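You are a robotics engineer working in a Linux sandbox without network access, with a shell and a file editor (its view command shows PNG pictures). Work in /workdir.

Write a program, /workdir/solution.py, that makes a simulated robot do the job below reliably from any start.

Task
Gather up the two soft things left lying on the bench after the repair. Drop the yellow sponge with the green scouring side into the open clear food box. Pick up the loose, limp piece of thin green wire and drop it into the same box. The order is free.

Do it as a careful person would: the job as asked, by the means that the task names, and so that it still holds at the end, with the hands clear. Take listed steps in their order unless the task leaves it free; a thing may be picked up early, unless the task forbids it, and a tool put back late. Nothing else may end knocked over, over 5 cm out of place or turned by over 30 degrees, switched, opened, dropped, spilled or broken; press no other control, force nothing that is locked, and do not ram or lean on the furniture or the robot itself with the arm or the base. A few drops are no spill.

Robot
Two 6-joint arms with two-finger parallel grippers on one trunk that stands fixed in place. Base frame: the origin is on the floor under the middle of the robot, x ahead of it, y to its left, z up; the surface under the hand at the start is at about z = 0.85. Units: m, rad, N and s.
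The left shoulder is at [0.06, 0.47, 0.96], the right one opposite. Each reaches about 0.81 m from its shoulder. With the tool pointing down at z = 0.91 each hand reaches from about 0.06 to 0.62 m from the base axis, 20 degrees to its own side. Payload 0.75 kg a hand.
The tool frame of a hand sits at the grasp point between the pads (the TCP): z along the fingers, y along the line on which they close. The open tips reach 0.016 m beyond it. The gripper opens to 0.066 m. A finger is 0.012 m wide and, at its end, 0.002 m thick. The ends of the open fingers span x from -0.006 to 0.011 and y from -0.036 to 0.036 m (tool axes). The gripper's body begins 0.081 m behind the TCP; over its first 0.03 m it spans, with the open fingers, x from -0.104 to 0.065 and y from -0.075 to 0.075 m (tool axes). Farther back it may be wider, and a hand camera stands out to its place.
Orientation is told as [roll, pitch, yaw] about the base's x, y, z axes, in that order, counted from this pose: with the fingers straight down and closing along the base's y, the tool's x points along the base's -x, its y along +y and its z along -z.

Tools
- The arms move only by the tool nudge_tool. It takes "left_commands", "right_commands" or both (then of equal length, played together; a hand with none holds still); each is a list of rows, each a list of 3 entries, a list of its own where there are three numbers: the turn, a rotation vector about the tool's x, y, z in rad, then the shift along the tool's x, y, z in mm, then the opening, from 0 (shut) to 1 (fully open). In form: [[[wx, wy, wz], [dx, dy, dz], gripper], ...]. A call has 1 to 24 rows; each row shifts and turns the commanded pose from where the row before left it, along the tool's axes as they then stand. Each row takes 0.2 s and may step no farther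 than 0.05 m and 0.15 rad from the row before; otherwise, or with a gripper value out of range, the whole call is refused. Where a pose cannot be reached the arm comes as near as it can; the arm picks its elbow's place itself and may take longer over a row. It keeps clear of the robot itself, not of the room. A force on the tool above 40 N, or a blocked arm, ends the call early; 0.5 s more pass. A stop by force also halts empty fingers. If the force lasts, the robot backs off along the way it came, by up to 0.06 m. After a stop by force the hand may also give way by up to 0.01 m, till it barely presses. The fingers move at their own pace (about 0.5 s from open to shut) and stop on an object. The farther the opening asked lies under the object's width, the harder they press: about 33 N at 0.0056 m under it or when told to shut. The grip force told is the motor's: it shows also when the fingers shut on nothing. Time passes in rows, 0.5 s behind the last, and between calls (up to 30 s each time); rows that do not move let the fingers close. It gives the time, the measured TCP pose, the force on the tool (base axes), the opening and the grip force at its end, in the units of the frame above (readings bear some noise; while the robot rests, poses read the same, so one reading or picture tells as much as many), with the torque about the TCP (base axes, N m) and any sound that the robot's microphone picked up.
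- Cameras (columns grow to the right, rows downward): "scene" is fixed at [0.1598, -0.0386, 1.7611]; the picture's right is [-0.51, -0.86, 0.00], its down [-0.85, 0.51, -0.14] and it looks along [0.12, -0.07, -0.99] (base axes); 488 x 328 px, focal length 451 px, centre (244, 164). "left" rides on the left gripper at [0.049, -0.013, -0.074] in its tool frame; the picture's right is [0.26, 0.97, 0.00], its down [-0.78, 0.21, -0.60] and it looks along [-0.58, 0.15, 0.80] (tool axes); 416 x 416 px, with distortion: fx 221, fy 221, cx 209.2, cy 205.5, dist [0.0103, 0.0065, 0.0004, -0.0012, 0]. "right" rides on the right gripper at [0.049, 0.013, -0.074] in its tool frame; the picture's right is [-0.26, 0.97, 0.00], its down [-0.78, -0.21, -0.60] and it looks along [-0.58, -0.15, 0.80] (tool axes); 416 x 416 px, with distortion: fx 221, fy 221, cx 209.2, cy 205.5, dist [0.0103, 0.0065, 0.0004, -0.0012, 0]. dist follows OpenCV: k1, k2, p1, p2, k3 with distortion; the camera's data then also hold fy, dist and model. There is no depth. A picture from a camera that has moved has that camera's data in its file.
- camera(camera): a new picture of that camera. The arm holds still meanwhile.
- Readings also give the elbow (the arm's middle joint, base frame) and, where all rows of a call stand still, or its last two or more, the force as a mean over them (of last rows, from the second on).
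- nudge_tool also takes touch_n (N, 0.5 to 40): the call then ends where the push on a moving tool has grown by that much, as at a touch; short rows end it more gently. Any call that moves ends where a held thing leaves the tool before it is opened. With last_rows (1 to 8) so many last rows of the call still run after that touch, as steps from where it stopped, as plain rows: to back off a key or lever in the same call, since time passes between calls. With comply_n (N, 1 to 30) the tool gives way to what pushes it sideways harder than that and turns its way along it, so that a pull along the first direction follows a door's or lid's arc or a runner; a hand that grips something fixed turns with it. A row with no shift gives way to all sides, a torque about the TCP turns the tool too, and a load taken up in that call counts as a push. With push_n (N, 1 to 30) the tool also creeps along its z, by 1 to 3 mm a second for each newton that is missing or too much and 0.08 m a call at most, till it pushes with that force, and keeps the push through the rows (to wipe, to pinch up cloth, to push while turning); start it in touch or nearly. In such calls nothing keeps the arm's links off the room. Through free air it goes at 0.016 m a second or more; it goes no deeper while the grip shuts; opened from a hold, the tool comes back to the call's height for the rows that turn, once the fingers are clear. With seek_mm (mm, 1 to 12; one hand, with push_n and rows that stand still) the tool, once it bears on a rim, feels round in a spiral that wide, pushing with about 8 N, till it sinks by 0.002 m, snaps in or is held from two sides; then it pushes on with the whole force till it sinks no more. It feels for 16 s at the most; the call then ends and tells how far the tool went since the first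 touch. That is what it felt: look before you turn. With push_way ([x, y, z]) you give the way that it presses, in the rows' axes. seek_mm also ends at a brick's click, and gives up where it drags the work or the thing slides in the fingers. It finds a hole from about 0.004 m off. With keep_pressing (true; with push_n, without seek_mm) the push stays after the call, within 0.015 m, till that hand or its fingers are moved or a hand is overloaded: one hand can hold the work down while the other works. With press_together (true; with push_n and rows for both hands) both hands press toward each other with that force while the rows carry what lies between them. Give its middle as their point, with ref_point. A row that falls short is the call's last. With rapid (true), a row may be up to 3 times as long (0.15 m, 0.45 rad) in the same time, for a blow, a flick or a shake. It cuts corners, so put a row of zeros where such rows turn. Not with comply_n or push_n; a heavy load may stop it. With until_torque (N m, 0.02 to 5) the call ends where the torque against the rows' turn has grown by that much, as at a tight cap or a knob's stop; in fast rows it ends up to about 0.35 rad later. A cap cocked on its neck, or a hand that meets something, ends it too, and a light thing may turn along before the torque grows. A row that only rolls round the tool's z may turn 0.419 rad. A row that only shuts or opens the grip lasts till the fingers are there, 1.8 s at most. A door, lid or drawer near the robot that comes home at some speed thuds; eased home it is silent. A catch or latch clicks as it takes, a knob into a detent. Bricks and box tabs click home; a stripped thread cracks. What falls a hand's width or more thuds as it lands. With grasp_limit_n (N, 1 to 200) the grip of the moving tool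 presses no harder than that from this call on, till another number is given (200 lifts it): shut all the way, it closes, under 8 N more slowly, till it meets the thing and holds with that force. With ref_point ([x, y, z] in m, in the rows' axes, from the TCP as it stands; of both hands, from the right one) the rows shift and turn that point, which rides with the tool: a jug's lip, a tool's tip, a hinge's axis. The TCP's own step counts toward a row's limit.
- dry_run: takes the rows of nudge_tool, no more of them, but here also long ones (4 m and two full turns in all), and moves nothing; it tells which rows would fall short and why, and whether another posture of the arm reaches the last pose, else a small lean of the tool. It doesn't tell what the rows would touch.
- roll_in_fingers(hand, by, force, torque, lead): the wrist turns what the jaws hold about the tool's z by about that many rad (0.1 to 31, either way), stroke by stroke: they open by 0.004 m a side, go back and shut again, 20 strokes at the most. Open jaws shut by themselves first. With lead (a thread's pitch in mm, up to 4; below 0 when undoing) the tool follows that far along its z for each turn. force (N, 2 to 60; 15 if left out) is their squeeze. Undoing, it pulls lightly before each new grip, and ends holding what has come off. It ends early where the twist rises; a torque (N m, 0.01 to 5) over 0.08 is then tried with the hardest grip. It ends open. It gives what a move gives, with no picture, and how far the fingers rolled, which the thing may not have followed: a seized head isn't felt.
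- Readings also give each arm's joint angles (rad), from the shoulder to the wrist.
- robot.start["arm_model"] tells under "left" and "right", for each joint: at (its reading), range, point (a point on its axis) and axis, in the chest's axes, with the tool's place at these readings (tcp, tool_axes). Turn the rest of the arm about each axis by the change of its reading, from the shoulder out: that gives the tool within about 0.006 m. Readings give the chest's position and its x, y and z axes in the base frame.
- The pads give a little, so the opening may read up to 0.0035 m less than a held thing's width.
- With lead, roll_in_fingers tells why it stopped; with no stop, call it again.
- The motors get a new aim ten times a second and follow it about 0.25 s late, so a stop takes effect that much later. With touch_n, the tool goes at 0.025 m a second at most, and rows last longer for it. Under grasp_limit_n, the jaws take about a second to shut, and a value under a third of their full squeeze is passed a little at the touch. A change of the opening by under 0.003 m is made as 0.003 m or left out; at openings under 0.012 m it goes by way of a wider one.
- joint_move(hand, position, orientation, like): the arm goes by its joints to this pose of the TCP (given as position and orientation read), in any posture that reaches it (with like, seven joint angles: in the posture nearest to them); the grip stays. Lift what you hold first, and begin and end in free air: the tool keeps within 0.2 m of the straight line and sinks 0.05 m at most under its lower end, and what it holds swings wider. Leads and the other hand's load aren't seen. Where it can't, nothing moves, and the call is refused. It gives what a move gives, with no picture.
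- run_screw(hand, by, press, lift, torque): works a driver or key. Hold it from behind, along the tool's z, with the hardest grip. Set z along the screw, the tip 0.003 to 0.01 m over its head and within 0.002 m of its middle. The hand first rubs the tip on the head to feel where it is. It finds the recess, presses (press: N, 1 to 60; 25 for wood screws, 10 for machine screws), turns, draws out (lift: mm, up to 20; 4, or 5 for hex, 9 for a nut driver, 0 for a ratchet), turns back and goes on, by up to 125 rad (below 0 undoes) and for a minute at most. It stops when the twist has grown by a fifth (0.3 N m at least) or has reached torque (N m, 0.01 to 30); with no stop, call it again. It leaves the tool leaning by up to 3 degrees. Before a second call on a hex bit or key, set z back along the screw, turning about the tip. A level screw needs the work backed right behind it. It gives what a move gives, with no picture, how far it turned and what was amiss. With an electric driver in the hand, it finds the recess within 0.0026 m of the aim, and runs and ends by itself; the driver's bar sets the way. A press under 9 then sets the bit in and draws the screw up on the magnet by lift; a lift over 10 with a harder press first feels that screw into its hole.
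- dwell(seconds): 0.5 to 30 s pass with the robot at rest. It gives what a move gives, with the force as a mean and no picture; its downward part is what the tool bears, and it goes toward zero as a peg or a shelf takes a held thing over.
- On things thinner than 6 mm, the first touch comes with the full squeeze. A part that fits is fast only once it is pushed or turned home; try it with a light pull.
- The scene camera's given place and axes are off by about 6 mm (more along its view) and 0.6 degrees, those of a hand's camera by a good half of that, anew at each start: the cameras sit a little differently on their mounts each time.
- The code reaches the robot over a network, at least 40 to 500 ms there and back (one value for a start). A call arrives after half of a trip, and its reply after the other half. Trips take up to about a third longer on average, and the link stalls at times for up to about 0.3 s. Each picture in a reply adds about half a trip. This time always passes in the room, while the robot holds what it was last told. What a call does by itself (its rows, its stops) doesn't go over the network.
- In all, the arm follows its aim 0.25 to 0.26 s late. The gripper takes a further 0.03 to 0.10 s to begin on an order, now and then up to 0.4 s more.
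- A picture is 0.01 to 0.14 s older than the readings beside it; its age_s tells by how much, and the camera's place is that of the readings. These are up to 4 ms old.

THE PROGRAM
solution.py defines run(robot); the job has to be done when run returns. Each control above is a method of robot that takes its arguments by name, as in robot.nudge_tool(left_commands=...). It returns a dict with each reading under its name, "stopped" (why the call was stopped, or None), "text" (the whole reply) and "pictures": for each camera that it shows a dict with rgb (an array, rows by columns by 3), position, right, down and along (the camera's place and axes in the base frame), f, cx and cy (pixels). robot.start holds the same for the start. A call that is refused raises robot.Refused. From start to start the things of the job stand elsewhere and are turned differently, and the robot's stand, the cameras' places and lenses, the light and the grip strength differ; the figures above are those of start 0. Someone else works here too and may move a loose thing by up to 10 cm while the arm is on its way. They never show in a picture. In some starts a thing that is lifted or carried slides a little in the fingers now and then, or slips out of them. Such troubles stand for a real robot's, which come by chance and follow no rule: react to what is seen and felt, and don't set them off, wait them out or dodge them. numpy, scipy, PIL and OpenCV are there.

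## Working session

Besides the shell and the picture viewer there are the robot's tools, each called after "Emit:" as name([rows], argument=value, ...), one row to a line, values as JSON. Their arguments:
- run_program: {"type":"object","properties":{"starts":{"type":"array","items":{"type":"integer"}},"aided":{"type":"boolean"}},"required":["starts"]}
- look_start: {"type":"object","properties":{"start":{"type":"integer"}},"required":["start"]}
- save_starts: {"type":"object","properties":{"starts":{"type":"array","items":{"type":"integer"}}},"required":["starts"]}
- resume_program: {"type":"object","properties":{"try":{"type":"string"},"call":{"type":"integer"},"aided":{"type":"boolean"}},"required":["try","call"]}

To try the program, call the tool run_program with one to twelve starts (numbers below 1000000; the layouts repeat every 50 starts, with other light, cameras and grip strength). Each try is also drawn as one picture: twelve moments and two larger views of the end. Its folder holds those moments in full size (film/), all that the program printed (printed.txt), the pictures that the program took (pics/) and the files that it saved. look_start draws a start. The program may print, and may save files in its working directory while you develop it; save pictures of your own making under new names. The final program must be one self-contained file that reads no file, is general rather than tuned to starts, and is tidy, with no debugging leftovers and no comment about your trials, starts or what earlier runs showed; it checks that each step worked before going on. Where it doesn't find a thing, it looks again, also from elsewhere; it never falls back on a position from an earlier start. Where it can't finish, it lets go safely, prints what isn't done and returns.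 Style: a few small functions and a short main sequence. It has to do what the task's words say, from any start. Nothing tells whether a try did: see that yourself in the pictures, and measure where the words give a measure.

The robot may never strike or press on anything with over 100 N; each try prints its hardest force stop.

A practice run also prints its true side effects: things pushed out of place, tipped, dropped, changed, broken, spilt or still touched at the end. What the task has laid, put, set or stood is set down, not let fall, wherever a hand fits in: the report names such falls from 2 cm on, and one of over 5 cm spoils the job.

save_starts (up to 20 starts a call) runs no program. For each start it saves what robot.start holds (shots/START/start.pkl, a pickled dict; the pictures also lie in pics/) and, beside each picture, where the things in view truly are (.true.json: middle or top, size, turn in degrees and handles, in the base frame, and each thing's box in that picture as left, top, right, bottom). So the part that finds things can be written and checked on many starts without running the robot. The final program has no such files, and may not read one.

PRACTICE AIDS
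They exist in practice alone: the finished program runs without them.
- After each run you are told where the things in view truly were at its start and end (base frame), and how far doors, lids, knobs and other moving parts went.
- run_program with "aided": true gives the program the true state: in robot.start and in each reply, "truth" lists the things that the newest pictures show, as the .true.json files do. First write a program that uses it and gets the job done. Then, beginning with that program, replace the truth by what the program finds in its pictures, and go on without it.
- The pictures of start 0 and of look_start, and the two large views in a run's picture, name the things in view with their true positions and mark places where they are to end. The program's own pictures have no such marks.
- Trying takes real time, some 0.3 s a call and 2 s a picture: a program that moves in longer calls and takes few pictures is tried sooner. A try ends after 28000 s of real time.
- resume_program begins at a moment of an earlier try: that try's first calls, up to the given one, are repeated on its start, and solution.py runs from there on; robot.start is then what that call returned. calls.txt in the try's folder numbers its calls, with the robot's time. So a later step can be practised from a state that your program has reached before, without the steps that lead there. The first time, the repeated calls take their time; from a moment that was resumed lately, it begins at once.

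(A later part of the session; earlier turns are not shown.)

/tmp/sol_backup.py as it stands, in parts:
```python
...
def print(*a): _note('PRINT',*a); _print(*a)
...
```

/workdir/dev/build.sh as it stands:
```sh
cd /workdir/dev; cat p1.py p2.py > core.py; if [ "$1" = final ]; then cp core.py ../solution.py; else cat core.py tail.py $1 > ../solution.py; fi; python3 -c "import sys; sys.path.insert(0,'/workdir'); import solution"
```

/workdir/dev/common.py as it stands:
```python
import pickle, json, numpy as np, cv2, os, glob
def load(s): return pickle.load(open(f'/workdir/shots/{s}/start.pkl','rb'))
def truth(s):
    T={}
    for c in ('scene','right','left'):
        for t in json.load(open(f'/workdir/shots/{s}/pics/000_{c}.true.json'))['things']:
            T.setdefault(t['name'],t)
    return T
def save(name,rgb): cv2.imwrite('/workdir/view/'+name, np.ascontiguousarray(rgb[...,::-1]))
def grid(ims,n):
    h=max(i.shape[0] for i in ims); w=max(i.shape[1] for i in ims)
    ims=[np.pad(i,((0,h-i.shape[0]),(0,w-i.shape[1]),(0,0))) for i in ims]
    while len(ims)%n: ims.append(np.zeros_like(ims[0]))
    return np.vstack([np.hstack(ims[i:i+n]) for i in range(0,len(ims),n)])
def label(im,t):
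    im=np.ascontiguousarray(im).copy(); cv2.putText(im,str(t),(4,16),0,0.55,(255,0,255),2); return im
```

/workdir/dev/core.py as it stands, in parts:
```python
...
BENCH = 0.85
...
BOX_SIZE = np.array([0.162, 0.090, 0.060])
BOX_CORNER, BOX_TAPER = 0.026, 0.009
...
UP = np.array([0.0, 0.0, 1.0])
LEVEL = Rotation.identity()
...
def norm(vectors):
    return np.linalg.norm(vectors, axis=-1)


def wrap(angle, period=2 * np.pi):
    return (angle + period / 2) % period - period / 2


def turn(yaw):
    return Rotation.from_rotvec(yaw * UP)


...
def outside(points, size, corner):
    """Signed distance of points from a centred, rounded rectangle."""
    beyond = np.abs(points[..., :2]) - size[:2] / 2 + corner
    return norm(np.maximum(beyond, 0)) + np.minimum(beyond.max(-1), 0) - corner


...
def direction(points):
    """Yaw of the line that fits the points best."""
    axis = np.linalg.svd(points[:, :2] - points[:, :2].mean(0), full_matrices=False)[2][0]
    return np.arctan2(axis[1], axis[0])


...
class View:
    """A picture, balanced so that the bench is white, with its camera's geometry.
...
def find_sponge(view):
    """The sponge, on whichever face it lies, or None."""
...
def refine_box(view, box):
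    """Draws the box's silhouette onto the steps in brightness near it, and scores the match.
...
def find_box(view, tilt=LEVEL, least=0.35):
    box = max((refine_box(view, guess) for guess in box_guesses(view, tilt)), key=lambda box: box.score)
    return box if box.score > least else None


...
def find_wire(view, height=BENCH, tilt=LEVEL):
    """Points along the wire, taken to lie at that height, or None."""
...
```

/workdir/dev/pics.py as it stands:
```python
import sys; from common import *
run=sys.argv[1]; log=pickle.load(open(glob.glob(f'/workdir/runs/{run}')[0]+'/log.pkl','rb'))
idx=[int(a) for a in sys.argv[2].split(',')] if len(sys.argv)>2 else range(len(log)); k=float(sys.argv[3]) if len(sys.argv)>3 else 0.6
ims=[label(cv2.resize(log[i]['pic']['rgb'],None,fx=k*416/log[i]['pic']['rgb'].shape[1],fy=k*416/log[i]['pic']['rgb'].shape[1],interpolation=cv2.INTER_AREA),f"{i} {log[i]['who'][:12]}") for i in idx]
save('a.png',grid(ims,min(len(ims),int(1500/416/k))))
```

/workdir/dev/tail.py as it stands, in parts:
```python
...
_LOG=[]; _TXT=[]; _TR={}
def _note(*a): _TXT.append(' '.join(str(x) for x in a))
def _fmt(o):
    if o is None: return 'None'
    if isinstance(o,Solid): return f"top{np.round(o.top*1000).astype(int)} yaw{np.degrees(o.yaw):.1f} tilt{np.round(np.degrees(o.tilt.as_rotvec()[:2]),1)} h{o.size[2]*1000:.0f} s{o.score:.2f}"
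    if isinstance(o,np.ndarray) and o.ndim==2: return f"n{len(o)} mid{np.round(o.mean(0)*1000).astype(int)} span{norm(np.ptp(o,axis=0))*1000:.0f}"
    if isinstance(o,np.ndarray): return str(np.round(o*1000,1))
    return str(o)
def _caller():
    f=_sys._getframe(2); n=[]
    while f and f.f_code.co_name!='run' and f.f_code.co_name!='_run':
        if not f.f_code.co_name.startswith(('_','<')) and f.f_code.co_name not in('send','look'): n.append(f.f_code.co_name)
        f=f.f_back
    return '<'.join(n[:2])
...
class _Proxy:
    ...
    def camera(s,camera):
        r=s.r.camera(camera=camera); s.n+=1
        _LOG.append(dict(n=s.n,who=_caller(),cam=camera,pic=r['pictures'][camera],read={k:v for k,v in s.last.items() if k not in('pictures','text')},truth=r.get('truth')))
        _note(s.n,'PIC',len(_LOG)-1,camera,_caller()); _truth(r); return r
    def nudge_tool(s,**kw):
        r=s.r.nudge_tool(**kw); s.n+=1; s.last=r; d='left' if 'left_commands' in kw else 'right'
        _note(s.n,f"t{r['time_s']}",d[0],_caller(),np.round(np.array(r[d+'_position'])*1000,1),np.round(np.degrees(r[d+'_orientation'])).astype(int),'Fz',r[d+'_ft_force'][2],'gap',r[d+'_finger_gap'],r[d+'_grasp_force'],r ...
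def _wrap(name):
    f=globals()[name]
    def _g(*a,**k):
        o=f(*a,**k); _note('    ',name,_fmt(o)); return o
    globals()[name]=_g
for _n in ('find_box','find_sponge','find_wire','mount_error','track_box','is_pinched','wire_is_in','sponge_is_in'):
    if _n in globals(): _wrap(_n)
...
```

View /workdir/view/a.png

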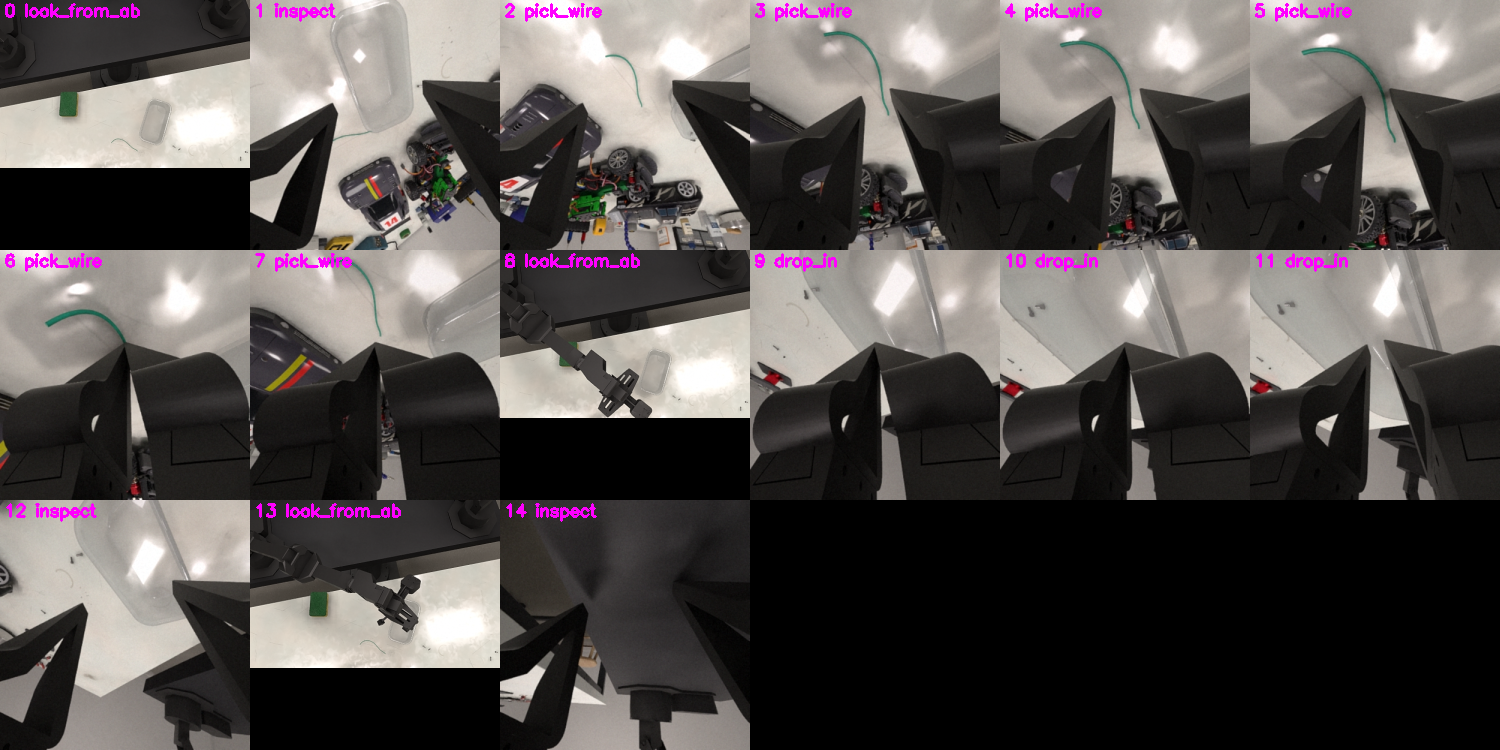

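```bash
cd /workdir/dev; sed -i '/matplotlib/d;/^fig,/d;/plt\./d;/ax\[row/d' a7.py; cat >> a7.py <<'EOF'
        for half in (slice(0,40),slice(41,None)):
            l,d=lag[half,j]*1000,dq[half,j]*1000
            f=lambda m:(f"{l[m].mean():6.1f}±{l[m].std():3.1f}({m.sum():2d})" if m.any() else '      -       ')
            print(j,'big-',f(d<-12),'small-',f((d<-1.5)&(d>=-12)),'still',f(abs(d)<=1.5),'small+',f((d>1.5)&(d<=12)),'big+',f(d>12))
EOF
python3 a7.py
```

```text
model err [0.00190869 0.00285436 0.00421779 0.00183445 0.00369411 0.00250028]
0 big-   -2.9±1.5(11) small-   -0.3±3.0( 9) still   -0.1±2.6( 5) small+    4.4±2.5( 6) big+    4.4±2.8( 9)
0 big-   -3.9±1.5( 7) small-   -3.0±1.0( 8) still   -1.0±2.5( 9) small+    1.2±2.2( 6) big+    2.4±1.2(10)
1 big-  -21.7±3.6( 8) small-   -4.5±8.8( 6) still   -6.7±9.4(15) small+   10.1±4.4( 4) big+   13.2±2.3( 7)
1 big-  -39.7±12.4(10) small-  -30.7±12.3( 6) still  -13.7±8.0( 6) small+   -2.2±4.5( 8) big+    7.2±16.8(10)
2 big-  -12.5±2.1(10) small-   -5.5±3.9( 4) still   -3.0±5.6( 6) small+    3.2±6.9( 7) big+   10.5±2.8(13)
2 big-   -8.2±31.1(19) small-  -19.3±0.0( 1) still  -12.7±0.0( 1) small+   23.5±5.4( 2) big+   13.7±18.7(17)
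3 big-   -6.1±2.5(12) small-   -4.4±2.1( 8) still   -2.9±2.3( 5) small+    0.1±1.0( 6) big+    2.0±2.9( 9)
3 big-   -2.9±1.5( 9) small-   -1.6±2.9( 9) still    1.9±3.2( 6) small+    3.8±4.3( 8) big+    5.7±3.7( 8)
4 big-   -7.4±3.0(11) small-   -4.6±3.5( 6) still   -3.9±2.8( 8) small+    0.4±1.0( 4) big+    3.4±2.7(11)
4 big-  -11.1±14.4(14) small-   -9.8±5.1( 4) still   -3.3±0.0( 1) small+   -8.5±3.7( 6) big+    2.2±17.2(15)
5 big-   -2.6±2.4(11) small-    1.0±2.0( 5) still    1.3±4.8( 5) small+    4.7±4.3( 8) big+    5.2±3.6(11)
5 big-   -5.1±3.5( 9) small-   -5.7±2.0( 5) still   -0.7±2.5( 9) small+    1.2±2.5( 7) big+    2.5±4.1(10)
model err [0.0018352  0.00330102 0.00646063 0.00230059 0.00366421 0.0018426 ]
0 big-   -4.5±2.1(11) small-   -2.6±2.7( 5) still    0.3±2.5(10) small+    4.1±2.6( 5) big+    5.3±2.8( 9)
0 big-   -2.8±1.6( 7) small-   -1.7±0.9( 6) still    1.4±2.9(14) small+    3.5±0.7( 3) big+    3.9±1.7(10)
1 big-  -21.8±1.9( 7) small-  -14.5±7.2( 9) still   -2.2±9.9(16) small+   16.3±1.0( 2) big+   16.9±1.0( 6)
1 big-  -39.3±9.7(10) small-  -17.7±18.1( 7) still  -14.6±11.3( 9) small+    0.1±11.3( 4) big+    6.4±14.5(10)
2 big-  -13.6±2.7(10) small-   -9.4±7.4( 6) still   -2.8±6.6( 7) small+    0.3±4.6( 2) big+    5.0±3.5(15)
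2 big-    0.1±21.5(19) small-    8.5±19.1( 2) still   -3.5±0.0( 1) small+       -        big+   14.9±16.2(18)
3 big-  -11.2±2.1(11) small-   -8.9±2.3( 8) still   -5.1±2.1( 3) small+   -5.2±3.0( 9) big+   -2.2±3.0( 9)
3 big-   -7.2±1.8(11) small-   -6.9±2.6( 5) still   -3.3±1.8( 7) small+   -1.6±2.3( 8) big+    2.0±2.4( 9)
4 big-   -2.2±3.3(12) small-    0.2±2.6( 6) still    2.4±2.7( 7) small+    3.6±3.1( 4) big+    6.9±3.1(11)
4 big-   -8.3±11.0(14) small-  -11.6±5.3( 3) still  -10.6±4.9( 3) small+  -13.4±2.6( 4) big+   -0.2±13.1(16)
5 big-   -1.5±3.9(11) small-   -0.6±3.0( 6) still    2.5±3.3( 4) small+    3.7±4.1( 8) big+    7.6±3.4(11)
5 big-   -3.5±3.0(10) small-   -1.8±2.4( 6) still    2.5±2.4( 6) small+   -0.6±2.2( 8) big+    1.9±2.8(10)
```

```bash
cd /workdir/dev; cp p2.py p2_old.py; cat > p2.py <<'EOF'


# ---------------------------------------------------------------- moving

DOWN = Rotation.from_euler("y", np.pi)
OPEN = 0.066
FINGER_TIP = np.array([0.002, 0.0, 0.016])
TIP_CORNERS = np.array([[0.008, -0.033, 0.016], [0.008, 0.033, 0.016]])
HAND_LENGTH, ARM_LENGTH = 0.2, 0.598
TRAVEL_HEIGHT = BENCH + 0.145


class Setback(Exception):
    """A step did not work; the attempt has to be made anew."""


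def rotation_of(pose):
    return Rotation.from_euler("zxy", pose[3:]) * DOWN


def tcp_of(pose):
    return pose[:3] + rotation_of(pose).apply(HAND_LENGTH * UP)


class Arm:
    """One arm. A pose is the wrist's position, the tool's yaw, and its lean about x and y."""

    def __init__(self, robot, side):
        self.robot, self.side = robot, side
        self.outward = 1 if side == "left" else -1
        self.shoulder = np.array([0.06, 0.47 * self.outward, 0.96])
        self.read(robot.start)
        self.aim, self.opening, self.mount_errors = self.pose, OPEN, []

    def read(self, reply):
        self.position = np.array(reply[self.side + "_position"])
        self.rotation = Rotation.from_euler("xyz", reply[self.side + "_orientation"]) * DOWN
        self.pose = self.pose_of(self.position, self.rotation)
        self.joints = reply[self.side + "_joint angles"]
        self.gap, self.grip = reply[self.side + "_finger_gap"], reply[self.side + "_grasp_force"]

    def pose_of(self, position, rotation):
        yaw, *lean = (rotation * DOWN.inv()).as_euler("zxy")
        yaw = wrap(yaw + 0.6 * self.outward) - 0.6 * self.outward
        return np.r_[position - rotation.apply(HAND_LENGTH * UP), yaw, lean]

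    def place(self, offset, tilt):
        """Where points given in the tool's axes are."""
        return self.position + (tilt * self.rotation).apply(offset)

    def reach(self, point, heading, offset=(0, 0, 0), tilt=LEVEL, keep=False, roll_cost=3):
        """The most upright pose that brings `offset` (tool axes) to `point`, and its cost.

        The fingers close across `heading`; with `keep`, the hand does not turn round for that.
        """
        usual = self.pose[3] if keep else np.arctan2(*(point - self.shoulder)[1::-1])
        rolls, pitches = np.radians(np.mgrid[-50:51, -50:51].reshape(2, -1))
        yaws = np.full_like(rolls, usual + wrap(heading - usual, np.pi))
        rotations = Rotation.from_euler("xyz", np.c_[rolls, pitches, yaws]) * DOWN
        positions, rotations = point - rotations.apply(offset), tilt.inv() * rotations
        lack = norm(positions - rotations.apply(HAND_LENGTH * UP) - self.shoulder) - ARM_LENGTH
        costs = pitches ** 2 + roll_cost * rolls ** 2 + 1000 * lack.clip(0)
        best = np.argmin(costs)
        return self.pose_of(positions[best], rotations[best]), costs[best]

    def go(self, aim, step=0.03, rest=0, **options):
        """Moves the commanded pose to `aim` in even rows, with `rest` still ones after them."""
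        change = aim - self.aim
        swing = norm(change[4:])
        count = 1 + int(max((norm(change[:3]) + HAND_LENGTH * swing) / step, (abs(change[3]) + swing) / 0.14))
        poses = [self.aim + change * min(1, k / count) for k in range(count + rest + 1)]
        rows = [[(rotation_of(a).inv() * rotation_of(b)).as_rotvec().tolist(),
                 (1000 * rotation_of(a).inv().apply(tcp_of(b) - tcp_of(a))).tolist(), self.opening / OPEN]
                for a, b in zip(poses, poses[1:])]
        for first in range(0, len(rows), 24):
            reply = self.robot.nudge_tool(**{self.side + "_commands": rows[first:first + 24]}, **options)
            self.read(reply)
            if reply["stopped"] or "out of reach" in reply["text"]:
                self.aim = self.pose
                raise Setback(f"the {self.side} arm stopped short: {reply['stopped'] or 'out of reach'}")
        self.aim = aim

    def close_in(self, point, offset, tilt, within=0.001):
        """Brings `offset` (tool axes) down to `point`.

        Shoulder and elbow stick when they reverse, so they only sink; the wrist steers.
        """
        for _ in range(8):
            x, y, z = point - self.place(offset, tilt)
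            if np.hypot(x, y) < within and z > -0.002:
                return
            sink = min(0.75 * z, -0.002) if z <= -0.002 else 0
            self.go(self.aim + [0, 0, sink, 0, y / HAND_LENGTH, -x / HAND_LENGTH], 0.012)

    def set_opening(self, opening):
        self.opening = opening
        self.go(self.aim)

    def rise(self, height=TRAVEL_HEIGHT):
        """Goes straight up to that height, leaning over where the arm gets too short."""
        if tcp_of(self.aim)[2] < height - 0.005:
            pose = self.aim + np.r_[(height - tcp_of(self.aim)[2]) * UP, 0, 0, 0]
            if norm(pose[:3] - self.shoulder) > ARM_LENGTH:
                pose = self.reach(tcp_of(pose), self.aim[3], keep=True, roll_cost=1)[0]
            self.go(pose, 0.02)

    def park(self):
        """Goes out of the scene camera's way."""
        position, orientation = [0.24, 0.56 * self.outward, BENCH + 0.25], [0, 0, -0.3 * self.outward]
        if norm(self.position - position) > 0.05:
            self.rise()
            self.opening = OPEN
            self.go(self.pose_of(position, turn(orientation[2]) * DOWN), 0.04)
            self.read(self.robot.joint_move(hand=self.side, position=position, orientation=orientation,
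                                            like=self.joints))

    def look(self):
        """A view of the hand camera, corrected for how the camera sits on its mount."""
        picture = self.robot.camera(camera=self.side)["pictures"][self.side]
        view = View(picture, self.position)
        if self.gap > OPEN - 0.001:
            error = mount_error(view, self.place(TIP_CORNERS, LEVEL))
            if error is not None:
                self.mount_errors.append(self.rotation.inv().apply(error))
        if self.mount_errors:
            view.origin = view.origin + self.rotation.apply(np.median(self.mount_errors, axis=0))
        return view


def mount_error(view, corners):
    """How far the camera is from its given place, by the corners of the open fingertips."""
    rays = []
    for corner, other in zip(view.pixels(corners), view.pixels(corners[::-1])):
        column, row = np.round(corner).astype(int) - 20
        window = cv2.resize(view.rgb[row:row + 40, column:column + 40], None, fx=4, fy=4)
        dark = window.mean(-1) < (np.percentile(window, 5) + np.percentile(window, 75)) / 2
        if not 0.05 < dark.mean() < 0.6 or dark[:8].any() or np.percentile(np.ptp(window[dark], axis=-1), 98) > 0.12:
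            return None
        pixels = (np.argwhere(dark)[:, ::-1] + 0.5) / 4 - 0.5 + [column, row]
        inward = (other - corner) / norm(other - corner)
        rays.append(view.rays(pixels[np.argmax(pixels @ (inward - [0, 1.2]))])[0])
    across = [np.eye(3) - np.outer(ray, ray) / (ray @ ray) for ray in rays]
    eye = np.linalg.solve(sum(across), sum(a @ corner for a, corner in zip(across, corners)))
    fits = norm(across[0] @ (eye - corners[0])) < 0.0008 and norm(eye - view.origin) < 0.012
    return eye - view.origin if fits else None


# ---------------------------------------------------------------- picking up

def sponge_corners(sponge):
    corners = np.mgrid[-0.5:1, -0.5:1, -1:1].reshape(3, -1).T * sponge.size
    return turn(sponge.yaw).apply(corners) + sponge.top


def see_sponge(arm, expected=None):
    sponge = find_sponge(arm.look())
    if sponge is None or (expected and norm(sponge.top - expected.top) > 0.015):
        raise Setback("the sponge is not where it was")
    return sponge


def pick_sponge(arm, sponge, box):
    """Grips the sponge across its width; returns its corners in the tool's axes.

    The grip is off its middle, so that the hand camera sees past its near end.
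    """
    grip = FINGER_TIP - [0.2 * sponge.size[0], 0, 0]
    arm.opening = OPEN
    arm.go(arm.reach(sponge.top, sponge.yaw, (-0.025, 0, 0.13))[0])
    sponge = see_sponge(arm)
    arm.go(arm.reach(sponge.top + 0.045 * UP, sponge.yaw, grip, sponge.tilt, True, 30)[0])
    for clearance in (0.018, 0.006):
        sponge = see_sponge(arm, sponge)
        arm.close_in(sponge.top + clearance * UP, grip, sponge.tilt)
    sponge = see_sponge(arm, sponge)
    arm.close_in(sponge.top + 0.006 * UP, grip, sponge.tilt, 0.0008)
    arm.close_in(sponge.top - 0.016 * UP, grip, sponge.tilt, 0.002)
    find_sponge(arm.look())
    held = (sponge.tilt * arm.rotation).inv().apply(sponge_corners(sponge) - arm.position)
    arm.set_opening(sponge.size[1] - 0.015)
    arm.look()
    arm.rise()
    arm.look()
    return held


def wire_grasp(arm, wire, near=None):
    """A point near the wire's middle (or near `near`) and the wire's direction there."""
    gaps = norm(wire[:, None] - wire)
    distances = gaps.max(1) if near is None else norm(wire - near)
    around = wire[gaps[np.argmin(distances)] < 0.01]
    return around.mean(0), direction(around)


def see_wire(arm, box, expected=None):
    wire = find_wire(arm.look(), box.top[2] - BOX_SIZE[2], box.tilt)
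    if wire is None or (expected is not None and norm(wire - expected).min() > 0.015):
        raise Setback("the wire is not where it was")
    return wire


def pick_wire(arm, wire, box):
    """Pinches the wire near its middle; returns points along it in the tool's axes."""
    arm.opening = OPEN
    arm.go(arm.reach(*wire_grasp(arm, wire), (-0.035, 0, 0.14))[0])
    wire = see_wire(arm, box)
    point, heading = wire_grasp(arm, wire)
    shape = wire - point
    arm.opening = 0.02
    arm.go(arm.reach(point + 0.045 * UP, heading, FINGER_TIP, box.tilt, True, 3)[0])
    for clearance in (0.014, 0.010):
        point, _ = wire_grasp(arm, see_wire(arm, box, point), point)
        arm.close_in(point + clearance * UP, FINGER_TIP, box.tilt, 0.002)
    arm.go(arm.aim, rest=7, push_n=3)
    arm.look()
    held = FINGER_TIP + (box.tilt * arm.rotation).inv().apply(shape)
    arm.opening = 0.0
    arm.go(arm.aim, rest=4, push_n=3)
    arm.aim = np.r_[arm.aim[:2], arm.pose[2] - 0.01, arm.aim[3:]]
    arm.look()
    arm.rise()
    arm.look()
    return held


# ---------------------------------------------------------------- dropping in

def hand_outline(opening):
    """Points on the fingers' flanks and the gripper's body, in the tool's axes."""
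    back = np.linspace(0, 0.097, 25)
    flanks = [np.c_[x + widening * back, side * (opening / 2 + 0.003 + 0.4 * back), 0.016 - back]
              for side in (-1, 1) for x, widening in ((0.011, 0.2), (-0.006, -0.2))]
    body = [[x, y, -0.081] for x in (-0.104, 0, 0.065) for y in (-0.075, 0, 0.075)]
    return np.vstack(flanks + [body])


def drop_in(arm, box, held, opening):
    middle, hand = (held.min(0) + held.max(0)) / 2, hand_outline(opening)
    heading = box.yaw + direction(held)
    arm.go(arm.reach(box.top + 0.07 * UP, heading, middle, box.tilt)[0], 0.02)
    refine_box(arm.look(), box)
    find_box(look_from_above(arm.robot))
    turned = turn(-box.yaw) * box.tilt * arm.rotation
    hand, load = turned.apply(hand - middle), turned.apply(held - middle)
    lowest = np.vstack([hand, load])[:, 2].min()
    over_rim = outside(hand, BOX_SIZE, BOX_CORNER) > -0.006
    arm.close_in(box.top + (0.01 - lowest) * UP, middle, box.tilt, 0.002)
    refine_box(arm.look(), box)
    arm.close_in(box.top + max(0.002 - hand[over_rim, 2].min(), 0.012 - BOX_SIZE[2] - lowest) * UP, middle, box.tilt, 0.002)
    arm.look()
    arm.set_opening(opening)
    arm.look()
    arm.rise()


def inspect(arm, box):
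    """Looks into the box from above; returns the view and the box as this hand sees it."""
    arm.rise()
    arm.opening = OPEN
    arm.go(arm.reach(box.top, box.yaw, (-0.025, 0, 0.115), roll_cost=1)[0])
    view = arm.look()
    seen = find_box(view)
    if seen is None:
        raise Setback("the box is not where it was")
    return view, seen


def look_from_above(robot):
    return View(robot.camera(camera="scene")["pictures"]["scene"])


def run(robot):
    arms = [Arm(robot, "left"), Arm(robot, "right")]
    arm = arms[1]
    for find, pick, opening in ((find_wire, pick_wire, 0.012), (find_sponge, pick_sponge, OPEN)):
        try:
            for each in arms:
                each.park()
            scene = look_from_above(robot)
            rough, thing = find_box(scene), find(scene)
            _, box = inspect(arm, rough)
            held = pick(arm, thing, box)
            find_box(look_from_above(robot))
            drop_in(arm, box, held, opening)
            view, box = inspect(arm, box)
            find(view)
        except Setback as setback:
            print(setback)
    arm.park()
    look_from_above(robot)
EOF
python3 - <<'EOF'
s=open('/workdir/dev/tail.py').read()
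s=s.replace("""    def nudge_tool(s,**kw):
        r=s.r.nudge_tool(**kw); s.n+=1; s.last=r; d='left' if 'left_commands' in kw else 'right'
""","""    def joint_move(s,**kw): return s._log(s.r.joint_move(**kw),kw['hand'])
    def nudge_tool(s,**kw): return s._log(s.r.nudge_tool(**kw),'left' if 'left_commands' in kw else 'right')
    def _log(s,r,d):
        s.n+=1; s.last=r
""")
s=s.replace("""{k:v for k,v in r.items() if 'sound' in k or 'short' in k or 'heard' in k} or ''""","""[l for l in r['text'].split('\\n') if not l.startswith(('left_','right_','chest','time_s','right joints','left joints','truth'))] or ''""")
s=s.replace("not in('send','look')","not in('go','look','nudge_tool','joint_move')")
s=s.replace("""def _wrap(name):
    f=globals()[name]
    def _g(*a,**k):
        o=f(*a,**k); _note('    ',name,_fmt(o)); return o""","""_DEPTH=[0]
def _wrap(name):
    f=globals()[name]
    def _g(*a,**k):
        _DEPTH[0]+=1
        try: o=f(*a,**k)
        finally: _DEPTH[0]-=1
        if not _DEPTH[0]:
            _note('    ',name,_fmt(o))
            if _LOG: _LOG[-1].setdefault('out',[]).append((name,tuple(o) if isinstance(o,Solid) else o))
        return o""")
s=s.replace("'mount_error',","'refine_box',")
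open('/workdir/dev/tail.py','w').write(s)
EOF
sh build.sh
```

```text
(no output)
```

Emit:
run_program(starts=[0,4], aided=true)

```text
start 0: the program ran to its end; ended at 85 s after 65 calls; force stops 0; side effects: none; picture: runs/009_start0/film.png
truly, at the start (base frame, m): sponge middle [0.412, -0.216, 0.866]; food box middle [0.344, -0.074, 0.88], turned -15.0 degrees; green wire middle [0.513, -0.168, 0.851]
truly, at the end (base frame, m): sponge middle [0.408, -0.23, 0.866]; food box middle [0.344, -0.074, 0.88], turned -15.0 degrees; green wire middle [0.348, -0.065, 0.855]; throttle slider middle [0.587, -0.542, 0.892], slid to -0.0 (shut 0.0, open 0.04); transmitter power switch middle [0.595, -0.588, 0.892], slid to 0.0 (shut 0.0, open 0.012); steering wheel middle [0.607, -0.65, 0.894], turned to 45.0 degrees (shut 0.0, open 90.0)
truly, parts that move: steering wheel turns from 0 (shut) to 90 (open) degrees: 45 at the start, 45 to 45 on the way, 45 at the end; front left wheel turns from 0 (shut) to 360 (open) degrees: -0 at the start, -0 to -0 on the way, -0 at the end; suspension arm turns from 0 (shut) to 7 (open) degrees: -0 at the start, -0 to -0 on the way, -0 at the end; servo lead turns from 0 (shut) to 50 (open) degrees: -0 at the start, -0 to -0 on the way, -0 at the end; servo lead turns from 0 (shut) to 50 (open) degrees: 0 at the start, 0 to 0 on the way, 0 at the end; suspension arm turns from 0 (shut) to 7 (open) degrees: -0 at the start, -0 to -0 on the way, -0 at the end; servo lead turns from 0 (shut) to 50 (open) degrees: -0 at the start, -0 to -0 on the way, -0 at the end; steering knuckle turns from 0 (shut) to 16 (open) degrees: 0 at the start, 0 to 0 on the way, 0 at the end
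the right arm stopped short: stopped in row 1 (right hand): the held thing left the tool; the commanded pose is now the measured one

start 4: the program ran to its end; ended at 75 s after 63 calls; force stops 0; side effects: green wire on the floor; picture: runs/009_start4/film.png
truly, at the start (base frame, m): sponge middle [0.326, -0.251, 0.866]; food box middle [0.46, 0.059, 0.88], turned 150.0 degrees; green wire middle [0.513, -0.068, 0.851]
truly, at the end (base frame, m): sponge middle [0.317, -0.251, 0.866]; food box middle [0.454, 0.053, 0.88], turned 150.0 degrees; transmitter power switch middle [0.595, -0.488, 0.892], slid to 0.0 (shut 0.0, open 0.012); throttle slider middle [0.587, -0.442, 0.892], slid to -0.0 (shut 0.0, open 0.04); steering wheel middle [0.607, -0.55, 0.894], turned to 45.0 degrees (shut 0.0, open 90.0); marker cone middle [0.605, -0.655, 0.871], turned -90.0 degrees
truly, parts that move: steering wheel turns from 0 (shut) to 90 (open) degrees: 45 at the start, 45 to 45 on the way, 45 at the end; front left wheel turns from 0 (shut) to 360 (open) degrees: -0 at the start, -0 to -0 on the way, -0 at the end; suspension arm turns from 0 (shut) to 7 (open) degrees: -0 at the start, -0 to -0 on the way, -0 at the end; servo lead turns from 0 (shut) to 50 (open) degrees: -0 at the start, -0 to -0 on the way, -0 at the end; servo lead turns from 0 (shut) to 50 (open) degrees: 0 at the start, 0 to 0 on the way, 0 at the end; steering knuckle turns from 0 (shut) to 16 (open) degrees: 0 at the start, 0 to 0 on the way, 0 at the end; front right wheel turns from 0 (shut) to 360 (open) degrees: 0 at the start, 0 to 0 on the way, 0 at the end; pickup wheel turns from 0 (shut) to 360 (open) degrees: -0 at the start, -0 to -0 on the way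, -0 at the end
the right arm stopped short: stopped in row 1 (right hand): the held thing left the tool; the commanded pose is now the measured one
```

```bash
cd /workdir/dev; cut -c1-170 ../runs/009_start4/notes.txt | sed 's/<pick_wire//;s/<pick_sponge//' ; python3 pics.py 009_start4 2,4,5,6,7,9,11,12,14,19,20,21,22 0.5
```

```text
      TRUE sponge (0.326, -0.251, 0.866) 0.882
      TRUE food box (0.46, 0.059, 0.88) 150.0 0
      TRUE green wire (0.513, -0.068, 0.851) 0.851
1 t2.6 l park [ 237.7  559.2 1098.1] [ -1   0 -17] Fz -5.5 gap 0.066 0.1  
2 t3.4 l park [ 238.2  559.7 1097.7] [ -1   0 -17] Fz 0.0 gap 0.066 0.1  
3 t6.3 r park [ 236.6 -557.6 1095.2] [ 1  0 17] Fz -5.3 gap 0.066 0.0  
4 t7.2 r park [ 238.  -559.6 1097.3] [ 1  0 17] Fz -7.2 gap 0.066 0.1  
5 PIC 0 scene look_from_above
     find_box top[468  56 911] yaw150.5 tilt[-0. -0.] h60 s0.99
     find_wire n85 mid[521 -72 850] span110
6 t12.7 r inspect [ 424.    29.1 1010.7] [ 21   0 -29] Fz -8.4 gap 0.066 0.1  
7 PIC 1 right inspect
     find_box top[467  52 910] yaw151.5 tilt[-4.4 -0.5] h60 s0.80
8 t16.2 r pick_wire [481.5 -93.5 979.5] [ 0 -3 42] Fz -7.4 gap 0.066 0.0  
9 PIC 2 right see_wire
     find_wire n184 mid[519 -72 850] span113
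10 t17.9 r pick_wire [512.1 -67.2 902.9] [ 3 -8 38] Fz 1.8 gap 0.0206 0.0  
11 PIC 3 right see_wire
     find_wire n172 mid[516 -68 850] span114
12 t19.3 r close_in [514.3 -60.6 885.8] [ 5 -9 38] Fz 4.4 gap 0.0206 0.0  
13 t20.1 r close_in [511.8 -61.5 878.8] [ 5 -9 38] Fz 2.4 gap 0.0206 0.1  
14 PIC 4 right see_wire
     find_wire n179 mid[515 -66 850] span115
15 t21.1 r close_in [511.8 -60.2 878.5] [ 6 -9 38] Fz 4.2 gap 0.0206 0.0  
16 t21.8 r close_in [512.1 -59.4 878.3] [ 6 -9 38] Fz 4.5 gap 0.0206 0.1  
17 t22.6 r close_in [512.1 -59.5 877.9] [ 6 -9 38] Fz 5.4 gap 0.0206 0.0  
18 t24.8 r pick_wire [513.5 -58.6 869.3] [ 6 -9 38] Fz 11.6 gap 0.0206 0.0  
19 PIC 5 right pick_wire
20 t26.6 r pick_wire [515.8 -59.9 868.5] [ 5 -9 37] Fz 5.6 gap 0.0 18.7  
      TRUE green wire (0.516, -0.071, 0.852) 0.854
21 PIC 6 right pick_wire
22 t29.1 r rise [514.9 -58.5 999. ] [  1 -16  38] Fz -1.7 gap 0.0 18.8  
      TRUE green wire (0.51, -0.065, 0.969) 0.98
23 PIC 7 right pick_wire
      TRUE green wire (0.51, -0.066, 0.97) 0.981
24 PIC 8 scene look_from_above
      TRUE green wire (0.51, -0.065, 0.97) 0.981
     find_box top[468  56 911] yaw150.7 tilt[-0. -0.] h60 s0.85
25 t33.1 r drop_in [457.5  33.9 992.8] [-22  -9 134] Fz -2.7 gap 0.0 18.8  
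      TRUE green wire (0.466, 0.028, 0.964) 0.975
26 PIC 9 right drop_in
     refine_box top[447  61 906] yaw148.4 tilt[-3.3  9.5] h60 s0.48
27 PIC 10 scene look_from_above<drop_in
     find_box top[468  57 910] yaw150.1 tilt[-0.  0.] h60 s0.61
28 t35.1 r close_in<drop_in [453.3  33.2 925.9] [-19  -9 134] Fz 1.7 gap 0.0 19.0  
      TRUE green wire (0.463, 0.025, 0.898) 0.913
29 t35.9 r close_in<drop_in [454.   33.7 926.2] [-19  -9 134] Fz 1.5 gap 0.0 18.8  
      TRUE green wire (0.463, 0.026, 0.898) 0.913
30 PIC 11 right drop_in
     refine_box top[461  65 912] yaw150.6 tilt[-1.4  0.7] h60 s0.48
31 t36.8 r close_in<drop_in [455.5  34.5 925.6] [-20  -9 134] Fz 2.5 gap 0.0 18.7  
      TRUE green wire (0.465, 0.026, 0.898) 0.913
32 t37.5 r close_in<drop_in [455.   33.5 916.8] [-20  -9 134] Fz 1.1 gap 0.0 19.1  
      TRUE green wire (0.464, 0.025, 0.892) 0.914
33 PIC 12 right drop_in
34 t38.6 r set_opening<drop_in [454.6  32.9 920.3] [-20  -9 135] Fz -6.3 gap 0.012 0.1  
      TRUE food box (0.454, 0.053, 0.88) 150.0 0
      TRUE green wire (0.463, 0.029, 0.897) 0.913
35 PIC 13 right drop_in
      TRUE green wire (0.464, 0.03, 0.897) 0.914
36 t40.3 r rise<drop_in [457.5  34.1 999.7] [-23  -5 131] Fz -1.4 gap 0.012 0.1  
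      TRUE green wire (0.475, 0.032, 0.975) 0.991
37 t45.1 r inspect [ 425.4   32.1 1001.6] [ 18  -2 -28] Fz -5.5 gap 0.066 0.1  
      TRUE green wire (0.405, 0.005, 0.961) 0.975
38 PIC 14 right inspect
      TRUE green wire (0.404, 0.005, 0.961) 0.975
     find_box top[454  56 913] yaw150.1 tilt[-0.8  1.2] h60 s0.74
     find_wire n319 mid[417 -22 850] span161
39 t49.6 r park [ 241.9 -554.2 1109.2] [ 1  1 17] Fz -7.3 gap 0.066 0.0  
      TRUE green wire (0.203, -0.389, 0.003) 0.008
40 t50.4 r park [ 241.8 -559.5 1097.8] [ 1  1 17] Fz 6.7 gap 0.066 0.0  
41 PIC 15 scene look_from_above
     find_box top[462  51 911] yaw150.0 tilt[-0. -0.] h60 s1.00
     find_sponge top[ 334 -255  881] yaw168.9 tilt[0. 0.] h32 s0.98
42 t55.9 r inspect [ 413.1   31.2 1007. ] [ 19  -5 -30] Fz -7.3 gap 0.066 0.0  
43 PIC 16 right inspect
     find_box top[461  49 913] yaw151.1 tilt[-3.7 -0.7] h60 s0.85
44 t59.2 r pick_sponge [ 309.6 -246.7  999.3] [ -1   1 -11] Fz 0.9 gap 0.066 0.0  
45 PIC 17 right see_sponge
     find_sponge top[ 328 -249  886] yaw168.7 tilt[-0.4  0.1] h32 s0.95
46 t60.6 r pick_sponge [ 312.8 -246.5  947.3] [  0   0 -11] Fz 5.6 gap 0.066 0.0  
47 PIC 18 right see_sponge
     find_sponge top[ 326 -248  885] yaw168.9 tilt[-0.4  0.1] h32 s0.94
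48 t61.8 r close_in [ 311.6 -245.2  926.7] [  0   1 -11] Fz 6.0 gap 0.066 0.1  
49 t62.5 r close_in [ 310.2 -244.2  920. ] [  1   1 -11] Fz 6.9 gap 0.066 0.0  
50 t63.3 r close_in [ 309.8 -244.9  919. ] [  1   1 -11] Fz 4.1 gap 0.066 0.1  
51 t64.1 r close_in [ 310.2 -245.6  918.6] [  0   1 -11] Fz 5.5 gap 0.066 0.0  
52 PIC 19 right see_sponge
     find_sponge top[ 325 -247  885] yaw169.0 tilt[-0.1  0. ] h32 s0.93
53 t65.1 r close_in [ 310.3 -245.5  911.5] [  0   1 -11] Fz 6.4 gap 0.066 0.2  
54 t65.8 r close_in [ 310.1 -244.9  908.4] [  1   1 -11] Fz 6.5 gap 0.066 0.1  
55 PIC 20 right see_sponge
     find_sponge top[ 325 -248  885] yaw169.0 tilt[-0.6 -0.1] h32 s0.93
56 t67.0 r close_in [ 309.9 -245.1  891. ] [  1   1 -11] Fz 6.3 gap 0.066 0.1  
57 t67.8 r close_in [ 310.  -244.6  886. ] [  1   1 -11] Fz 6.7 gap 0.066 0.0  
58 PIC 21 right pick_sponge
     find_sponge top[ 324 -248  884] yaw169.1 tilt[-0.9  0.1] h32 s0.90
59 t69.5 r set_opening [ 309.3 -244.5  885.4] [  1   1 -11] Fz 2.4 gap 0.0444 4.9 stopped in row 1 (right hand): the held thing left the tool; the commanded p
PRINT the right arm stopped short: stopped in row 1 (right hand): the held thing left the tool; the commanded pose is now the measured one
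60 t71.4 r rise<park [ 308.4 -245.   985.9] [  0   2 -11] Fz -7.9 gap 0.0442 4.0  
      TRUE sponge (0.324, -0.251, 0.964) 0.983
61 t73.8 r park [ 236.9 -561.3 1099.1] [ 1  0 17] Fz -8.4 gap 0.066 0.1  ['heard: thud']
      TRUE sponge (0.317, -0.251, 0.866) 0.882
62 t74.6 r park [ 238.  -559.4 1099.3] [ 0  0 17] Fz 0.2 gap 0.066 0.0  
63 PIC 22 scene look_from_above
```

View /workdir/view/a.png

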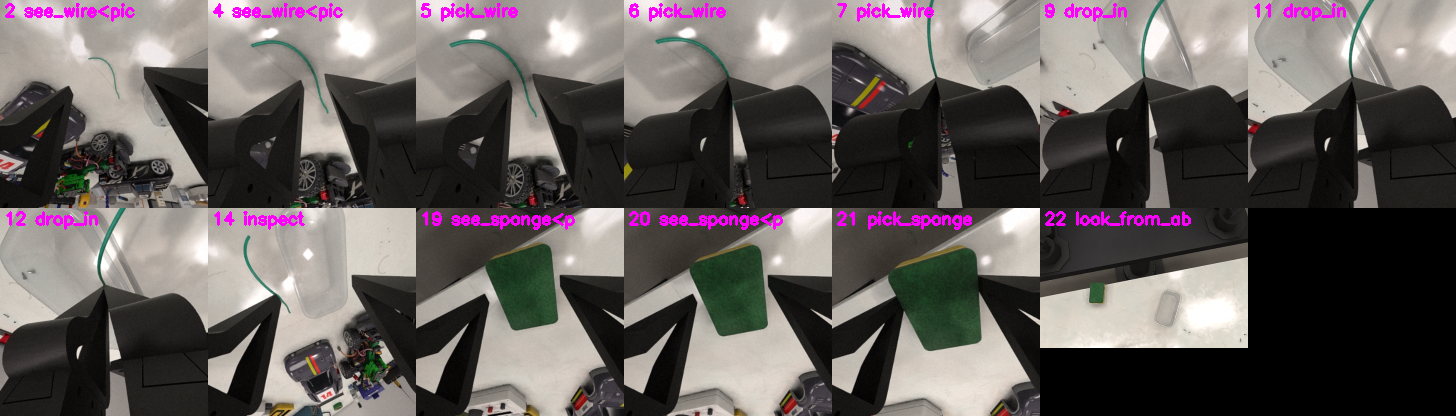

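```bash
cd /workdir/dev; python3 - <<'EOF'
from common import *
L=pickle.load(open('/workdir/runs/009_start4/log.pkl','rb')); M=pickle.load(open('/workdir/runs/009_start0/log.pkl','rb'))
ims=[label(cv2.resize(l[i]['pic']['rgb'][40:260,60:280],None,fx=1.6,fy=1.6),i) for l,i in ((L,13),(L,14),(M,7),(M,13))]
save('a.png',grid(ims,4))
EOF
grep -A14 'PIC 5 ' ../runs/009_start0/notes.txt | cut -c1-150;  grep -A12 'PIC 11 ' ../runs/009_start0/notes.txt | cut -c1-150
```

```text
17 PIC 5 right pick_wire
18 t26.9 r pick_wire [ 509.2 -156.4  865.6] [-1  3 43] Fz 12.2 gap 0.0 26.0  
      TRUE green wire (0.509, -0.162, 0.851) 0.851
19 PIC 6 right pick_wire
20 t29.7 r rise<pick_wire [ 514.2 -161.4  983. ] [-1  3 42] Fz -8.3 gap 0.0 25.5  
      TRUE green wire (0.509, -0.158, 0.968) 0.976
21 PIC 7 right pick_wire
      TRUE green wire (0.509, -0.161, 0.965) 0.973
22 PIC 8 scene look_from_above
      TRUE green wire (0.509, -0.161, 0.964) 0.972
     find_box top[341 -70 912] yaw164.1 tilt[0. 0.] h60 s0.86
23 t33.7 r drop_in [358.2 -64.6 984.1] [ -6   0 -28] Fz 2.8 gap 0.0 26.1  
      TRUE green wire (0.348, -0.058, 0.962) 0.97
24 PIC 9 right drop_in
      TRUE green wire (0.347, -0.057, 0.962) 0.97
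30 PIC 11 right drop_in
      TRUE green wire (0.346, -0.057, 0.913) 0.921
     refine_box top[355 -82 912] yaw165.9 tilt[1.7 0. ] h60 s0.27
31 t41.4 r close_in<drop_in [355.2 -64.  920.9] [ -4   0 -28] Fz 4.5 gap 0.0 25.6  
      TRUE green wire (0.345, -0.056, 0.899) 0.907
32 t42.4 r close_in<drop_in [354.3 -61.8 914.7] [ -3   0 -29] Fz 5.1 gap 0.0 25.8  
      TRUE green wire (0.344, -0.055, 0.893) 0.9
33 t43.3 r close_in<drop_in [354.2 -63.8 908.2] [ -3   0 -29] Fz 2.9 gap 0.0 26.0  
      TRUE green wire (0.343, -0.058, 0.887) 0.894
34 t44.3 r close_in<drop_in [355.5 -63.5 907.1] [ -3  -1 -28] Fz 6.1 gap 0.0 25.3  
      TRUE green wire (0.346, -0.056, 0.885) 0.893
35 PIC 12 right drop_in
      TRUE green wire (0.346, -0.055, 0.885) 0.893
```

View /workdir/view/a.png

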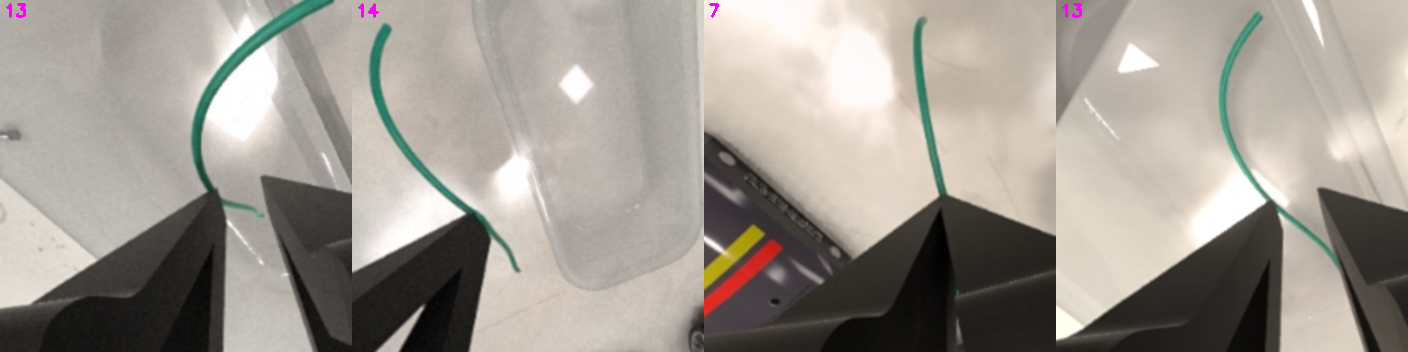

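```bash
cd /workdir; cat > solution.py <<'EOF'
def w(r,t):
    print(t,r['time_s'],r['right_position'],r['right_finger_gap'],r['stopped'],[(x['centre'],x.get('top_z')) for x in r.get('truth',[]) if x['name']=='green wire'])
def run(robot):
    g=0.4
    N=lambda rows,**k: robot.nudge_tool(right_commands=rows,**k)
    def L(t,r):
        c=robot.camera(camera='right'); c.update({k:v for k,v in r.items() if k not in('truth',)}); w(c,t)
    L('lift',N([[[0,0,0],[-15,0,-10],g]]*2))
    L('wait',N([[[0,0,0],[0,0,0],g]]*10))
    L('shake z',N([[[0,0,0],[0,0,s*15],g] for s in (-1,1,-1,1,-1,1)]))
    L('shake y',N([[[0,0,0],[0,s*15,0],g] for s in (-1,1,-1,1,-1,1)]))
    L('twist',N([[[0,0,s*0.3],[0,0,0],g] for s in (-1,1,-1,1,-1,1)]))
    L('rapid z',N([[[0,0,0],[0,0,s*40],g] for s in (-1,0,1,0,-1,0,1,0)],rapid=True))
    L('shut',N([[[0,0,0],[0,0,0],0]]*3))
    L('open',N([[[0,0,0],[0,0,0],1]]*3))
EOF
```

```text
(no output)
```

Emit:
resume_program(try="009_start4", call=35, aided=true)

```text
start 4: the program ran to its end; ended at 53 s after 16 calls; force stops 0; side effects: green wire is still touched; picture: runs/010_start4/film.png
truly, at the start (base frame, m): sponge middle [0.326, -0.251, 0.866]; food box middle [0.46, 0.059, 0.88], turned 150.0 degrees; green wire middle [0.513, -0.068, 0.851]
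truly, at the end (base frame, m): sponge middle [0.326, -0.251, 0.866]; food box middle [0.451, 0.051, 0.88], turned 150.0 degrees; green wire middle [0.469, 0.067, 0.947]; M3 by 10 screw middle [0.563, 0.114, 0.852], turned 40.0 degrees; M3 by 8 screw middle [0.576, 0.132, 0.852], turned -70.0 degrees; front left wheel middle [0.687, -0.002, 0.88], turned to -0.0 degrees (shut 0.0, open 360.0); suspension arm middle [0.714, 0.021, 0.874], turned to -0.0 degrees (shut 0.0, open 7.0); steering knuckle middle [0.768, 0.097, 0.881], turned to 0.0 degrees (shut 0.0, open 16.0); front right wheel middle [0.773, 0.102, 0.88], turned to 0.0 degrees (shut 0.0, open 360.0); rally car chassis middle [0.803, -0.01, 0.911], turned -39.0 degrees; pickup wheel middle [0.743, 0.256, 0.878], turned to -0.0 degrees (shut 0.0, open 360.0); M3 by 12 screw middle [0.655, 0.349, 0.852], turned -15.0 degrees; motor fan middle [0.828, -0.06, 0.895], turned to -0.0 degrees (shut 0.0, open 360.0); pickup wheel middle [0.839, 0.13, 0.878], turned to -0.0 degrees (shut 0.0, open 360.0); rally car shell middle [0.752, -0.193, 0.89], turned -27.0 degrees; battery strap middle [0.859, 0.036, 0.881], turned to -0.0 degrees (shut 180.0, open 0.0)
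truly, parts that move: steering wheel turns from 0 (shut) to 90 (open) degrees: 45 at the start, 45 to 45 on the way, 45 at the end; front left wheel turns from 0 (shut) to 360 (open) degrees: -0 at the start, -0 to -0 on the way, -0 at the end; suspension arm turns from 0 (shut) to 7 (open) degrees: -0 at the start, -0 to -0 on the way, -0 at the end; servo lead turns from 0 (shut) to 50 (open) degrees: -0 at the start, -0 to -0 on the way, -0 at the end; servo lead turns from 0 (shut) to 50 (open) degrees: 0 at the start, 0 to 0 on the way, 0 at the end; steering knuckle turns from 0 (shut) to 16 (open) degrees: 0 at the start, 0 to 0 on the way, 0 at the end; front right wheel turns from 0 (shut) to 360 (open) degrees: 0 at the start, 0 to 0 on the way, 0 at the end; pickup wheel turns from 0 (shut) to 360 (open) degrees: -0 at the start, -0 to -0 on the way, -0 at the end
lift 39.7 [0.4323, 0.0462, 0.935] 0.026 None [([0.449, 0.048, 0.912], 0.928)]
wait 42.4 [0.4321, 0.0464, 0.9415] 0.026 None [([0.447, 0.047, 0.92], 0.936)]
shake z 44.2 [0.4311, 0.0459, 0.9501] 0.026 None [([0.447, 0.047, 0.928], 0.944)]
shake y 46.1 [0.4323, 0.0483, 0.9379] 0.026 None [([0.456, 0.058, 0.922], 0.932)]
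twist 48.0 [0.4313, 0.0478, 0.9395] 0.026 None [([0.453, 0.054, 0.917], 0.932)]
rapid z 50.2 [0.4311, 0.0463, 0.9647] 0.026 None [([0.451, 0.05, 0.942], 0.957)]
shut 51.7 [0.4319, 0.0475, 0.9628] 0.0 None [([0.445, 0.047, 0.936], 0.951)]
open 53.3 [0.4314, 0.0479, 0.9627] 0.066 None [([0.469, 0.067, 0.947], 0.962)]
```

```bash
cd /workdir/dev; cat > e8.py <<'EOF'

def _tw(robot,arm):
    r=robot.camera(camera='right'); return [(np.array(x['centre']),x['top_z']) for x in r['truth'] if x['name']=='green wire'] or [(np.zeros(3),0)]
def _run(robot):
    arms=[Arm(robot,'left'),Arm(robot,'right')]; arm=arms[1]
    for a in arms: a.park()
    scene=look_from_above(robot); rough,wire=find_box(scene),find_wire(scene)
    box=rough._replace(top=np.r_[rough.top[:2],0.91]); out=[]
    for k in range(6):
        mode='ABC'[k%3]
        try:
            arm.opening=OPEN
            arm.go(arm.reach(*wire_grasp(arm,wire),(-0.035,0,0.14))[0],grasp_limit_n=200)
            wire=see_wire(arm,box); point,heading=wire_grasp(arm,wire); arm.opening=0.02
            arm.go(arm.reach(point+0.045*UP,heading,FINGER_TIP,box.tilt,True,3)[0])
            for c in (0.014,):
                point,_=wire_grasp(arm,see_wire(arm,box,point),point); arm.close_in(point+c*UP,FINGER_TIP,box.tilt,0.002)
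            arm.go(arm.aim,rest=8,push_n=3)
            arm.opening=0.001 if mode=='C' else 0.0
            arm.go(arm.aim,rest=7,push_n=3,**({'grasp_limit_n':3} if mode=='B' else {}))
            arm.aim=np.r_[arm.aim[:2],arm.pose[2]-0.01,arm.aim[3:]]; low=arm.aim
            arm.rise(); arm.go(arm.aim,rest=8); g=(arm.gap,arm.grip)
            held=_tw(robot,arm)[0][0][2]>0.9
            arm.go(low+[0,0,0.04,0,0,0]); arm.set_opening(0.03); arm.rise()
            stuck=_tw(robot,arm)[0][0][2]>0.9
            out.append(f"{mode}:{'held' if held else 'MISS'}{'/STUCK' if stuck else ''} {g[0]*1000:.1f}mm {g[1]:.0f}N")
            if stuck: break
        except Setback as e: out.append(mode+':'+str(e)[-45:]); arm.rise()
    open('res.txt','w').write(' | '.join(out)+'\n')
EOF
sh build.sh e8.py
```

```text
(no output)
```

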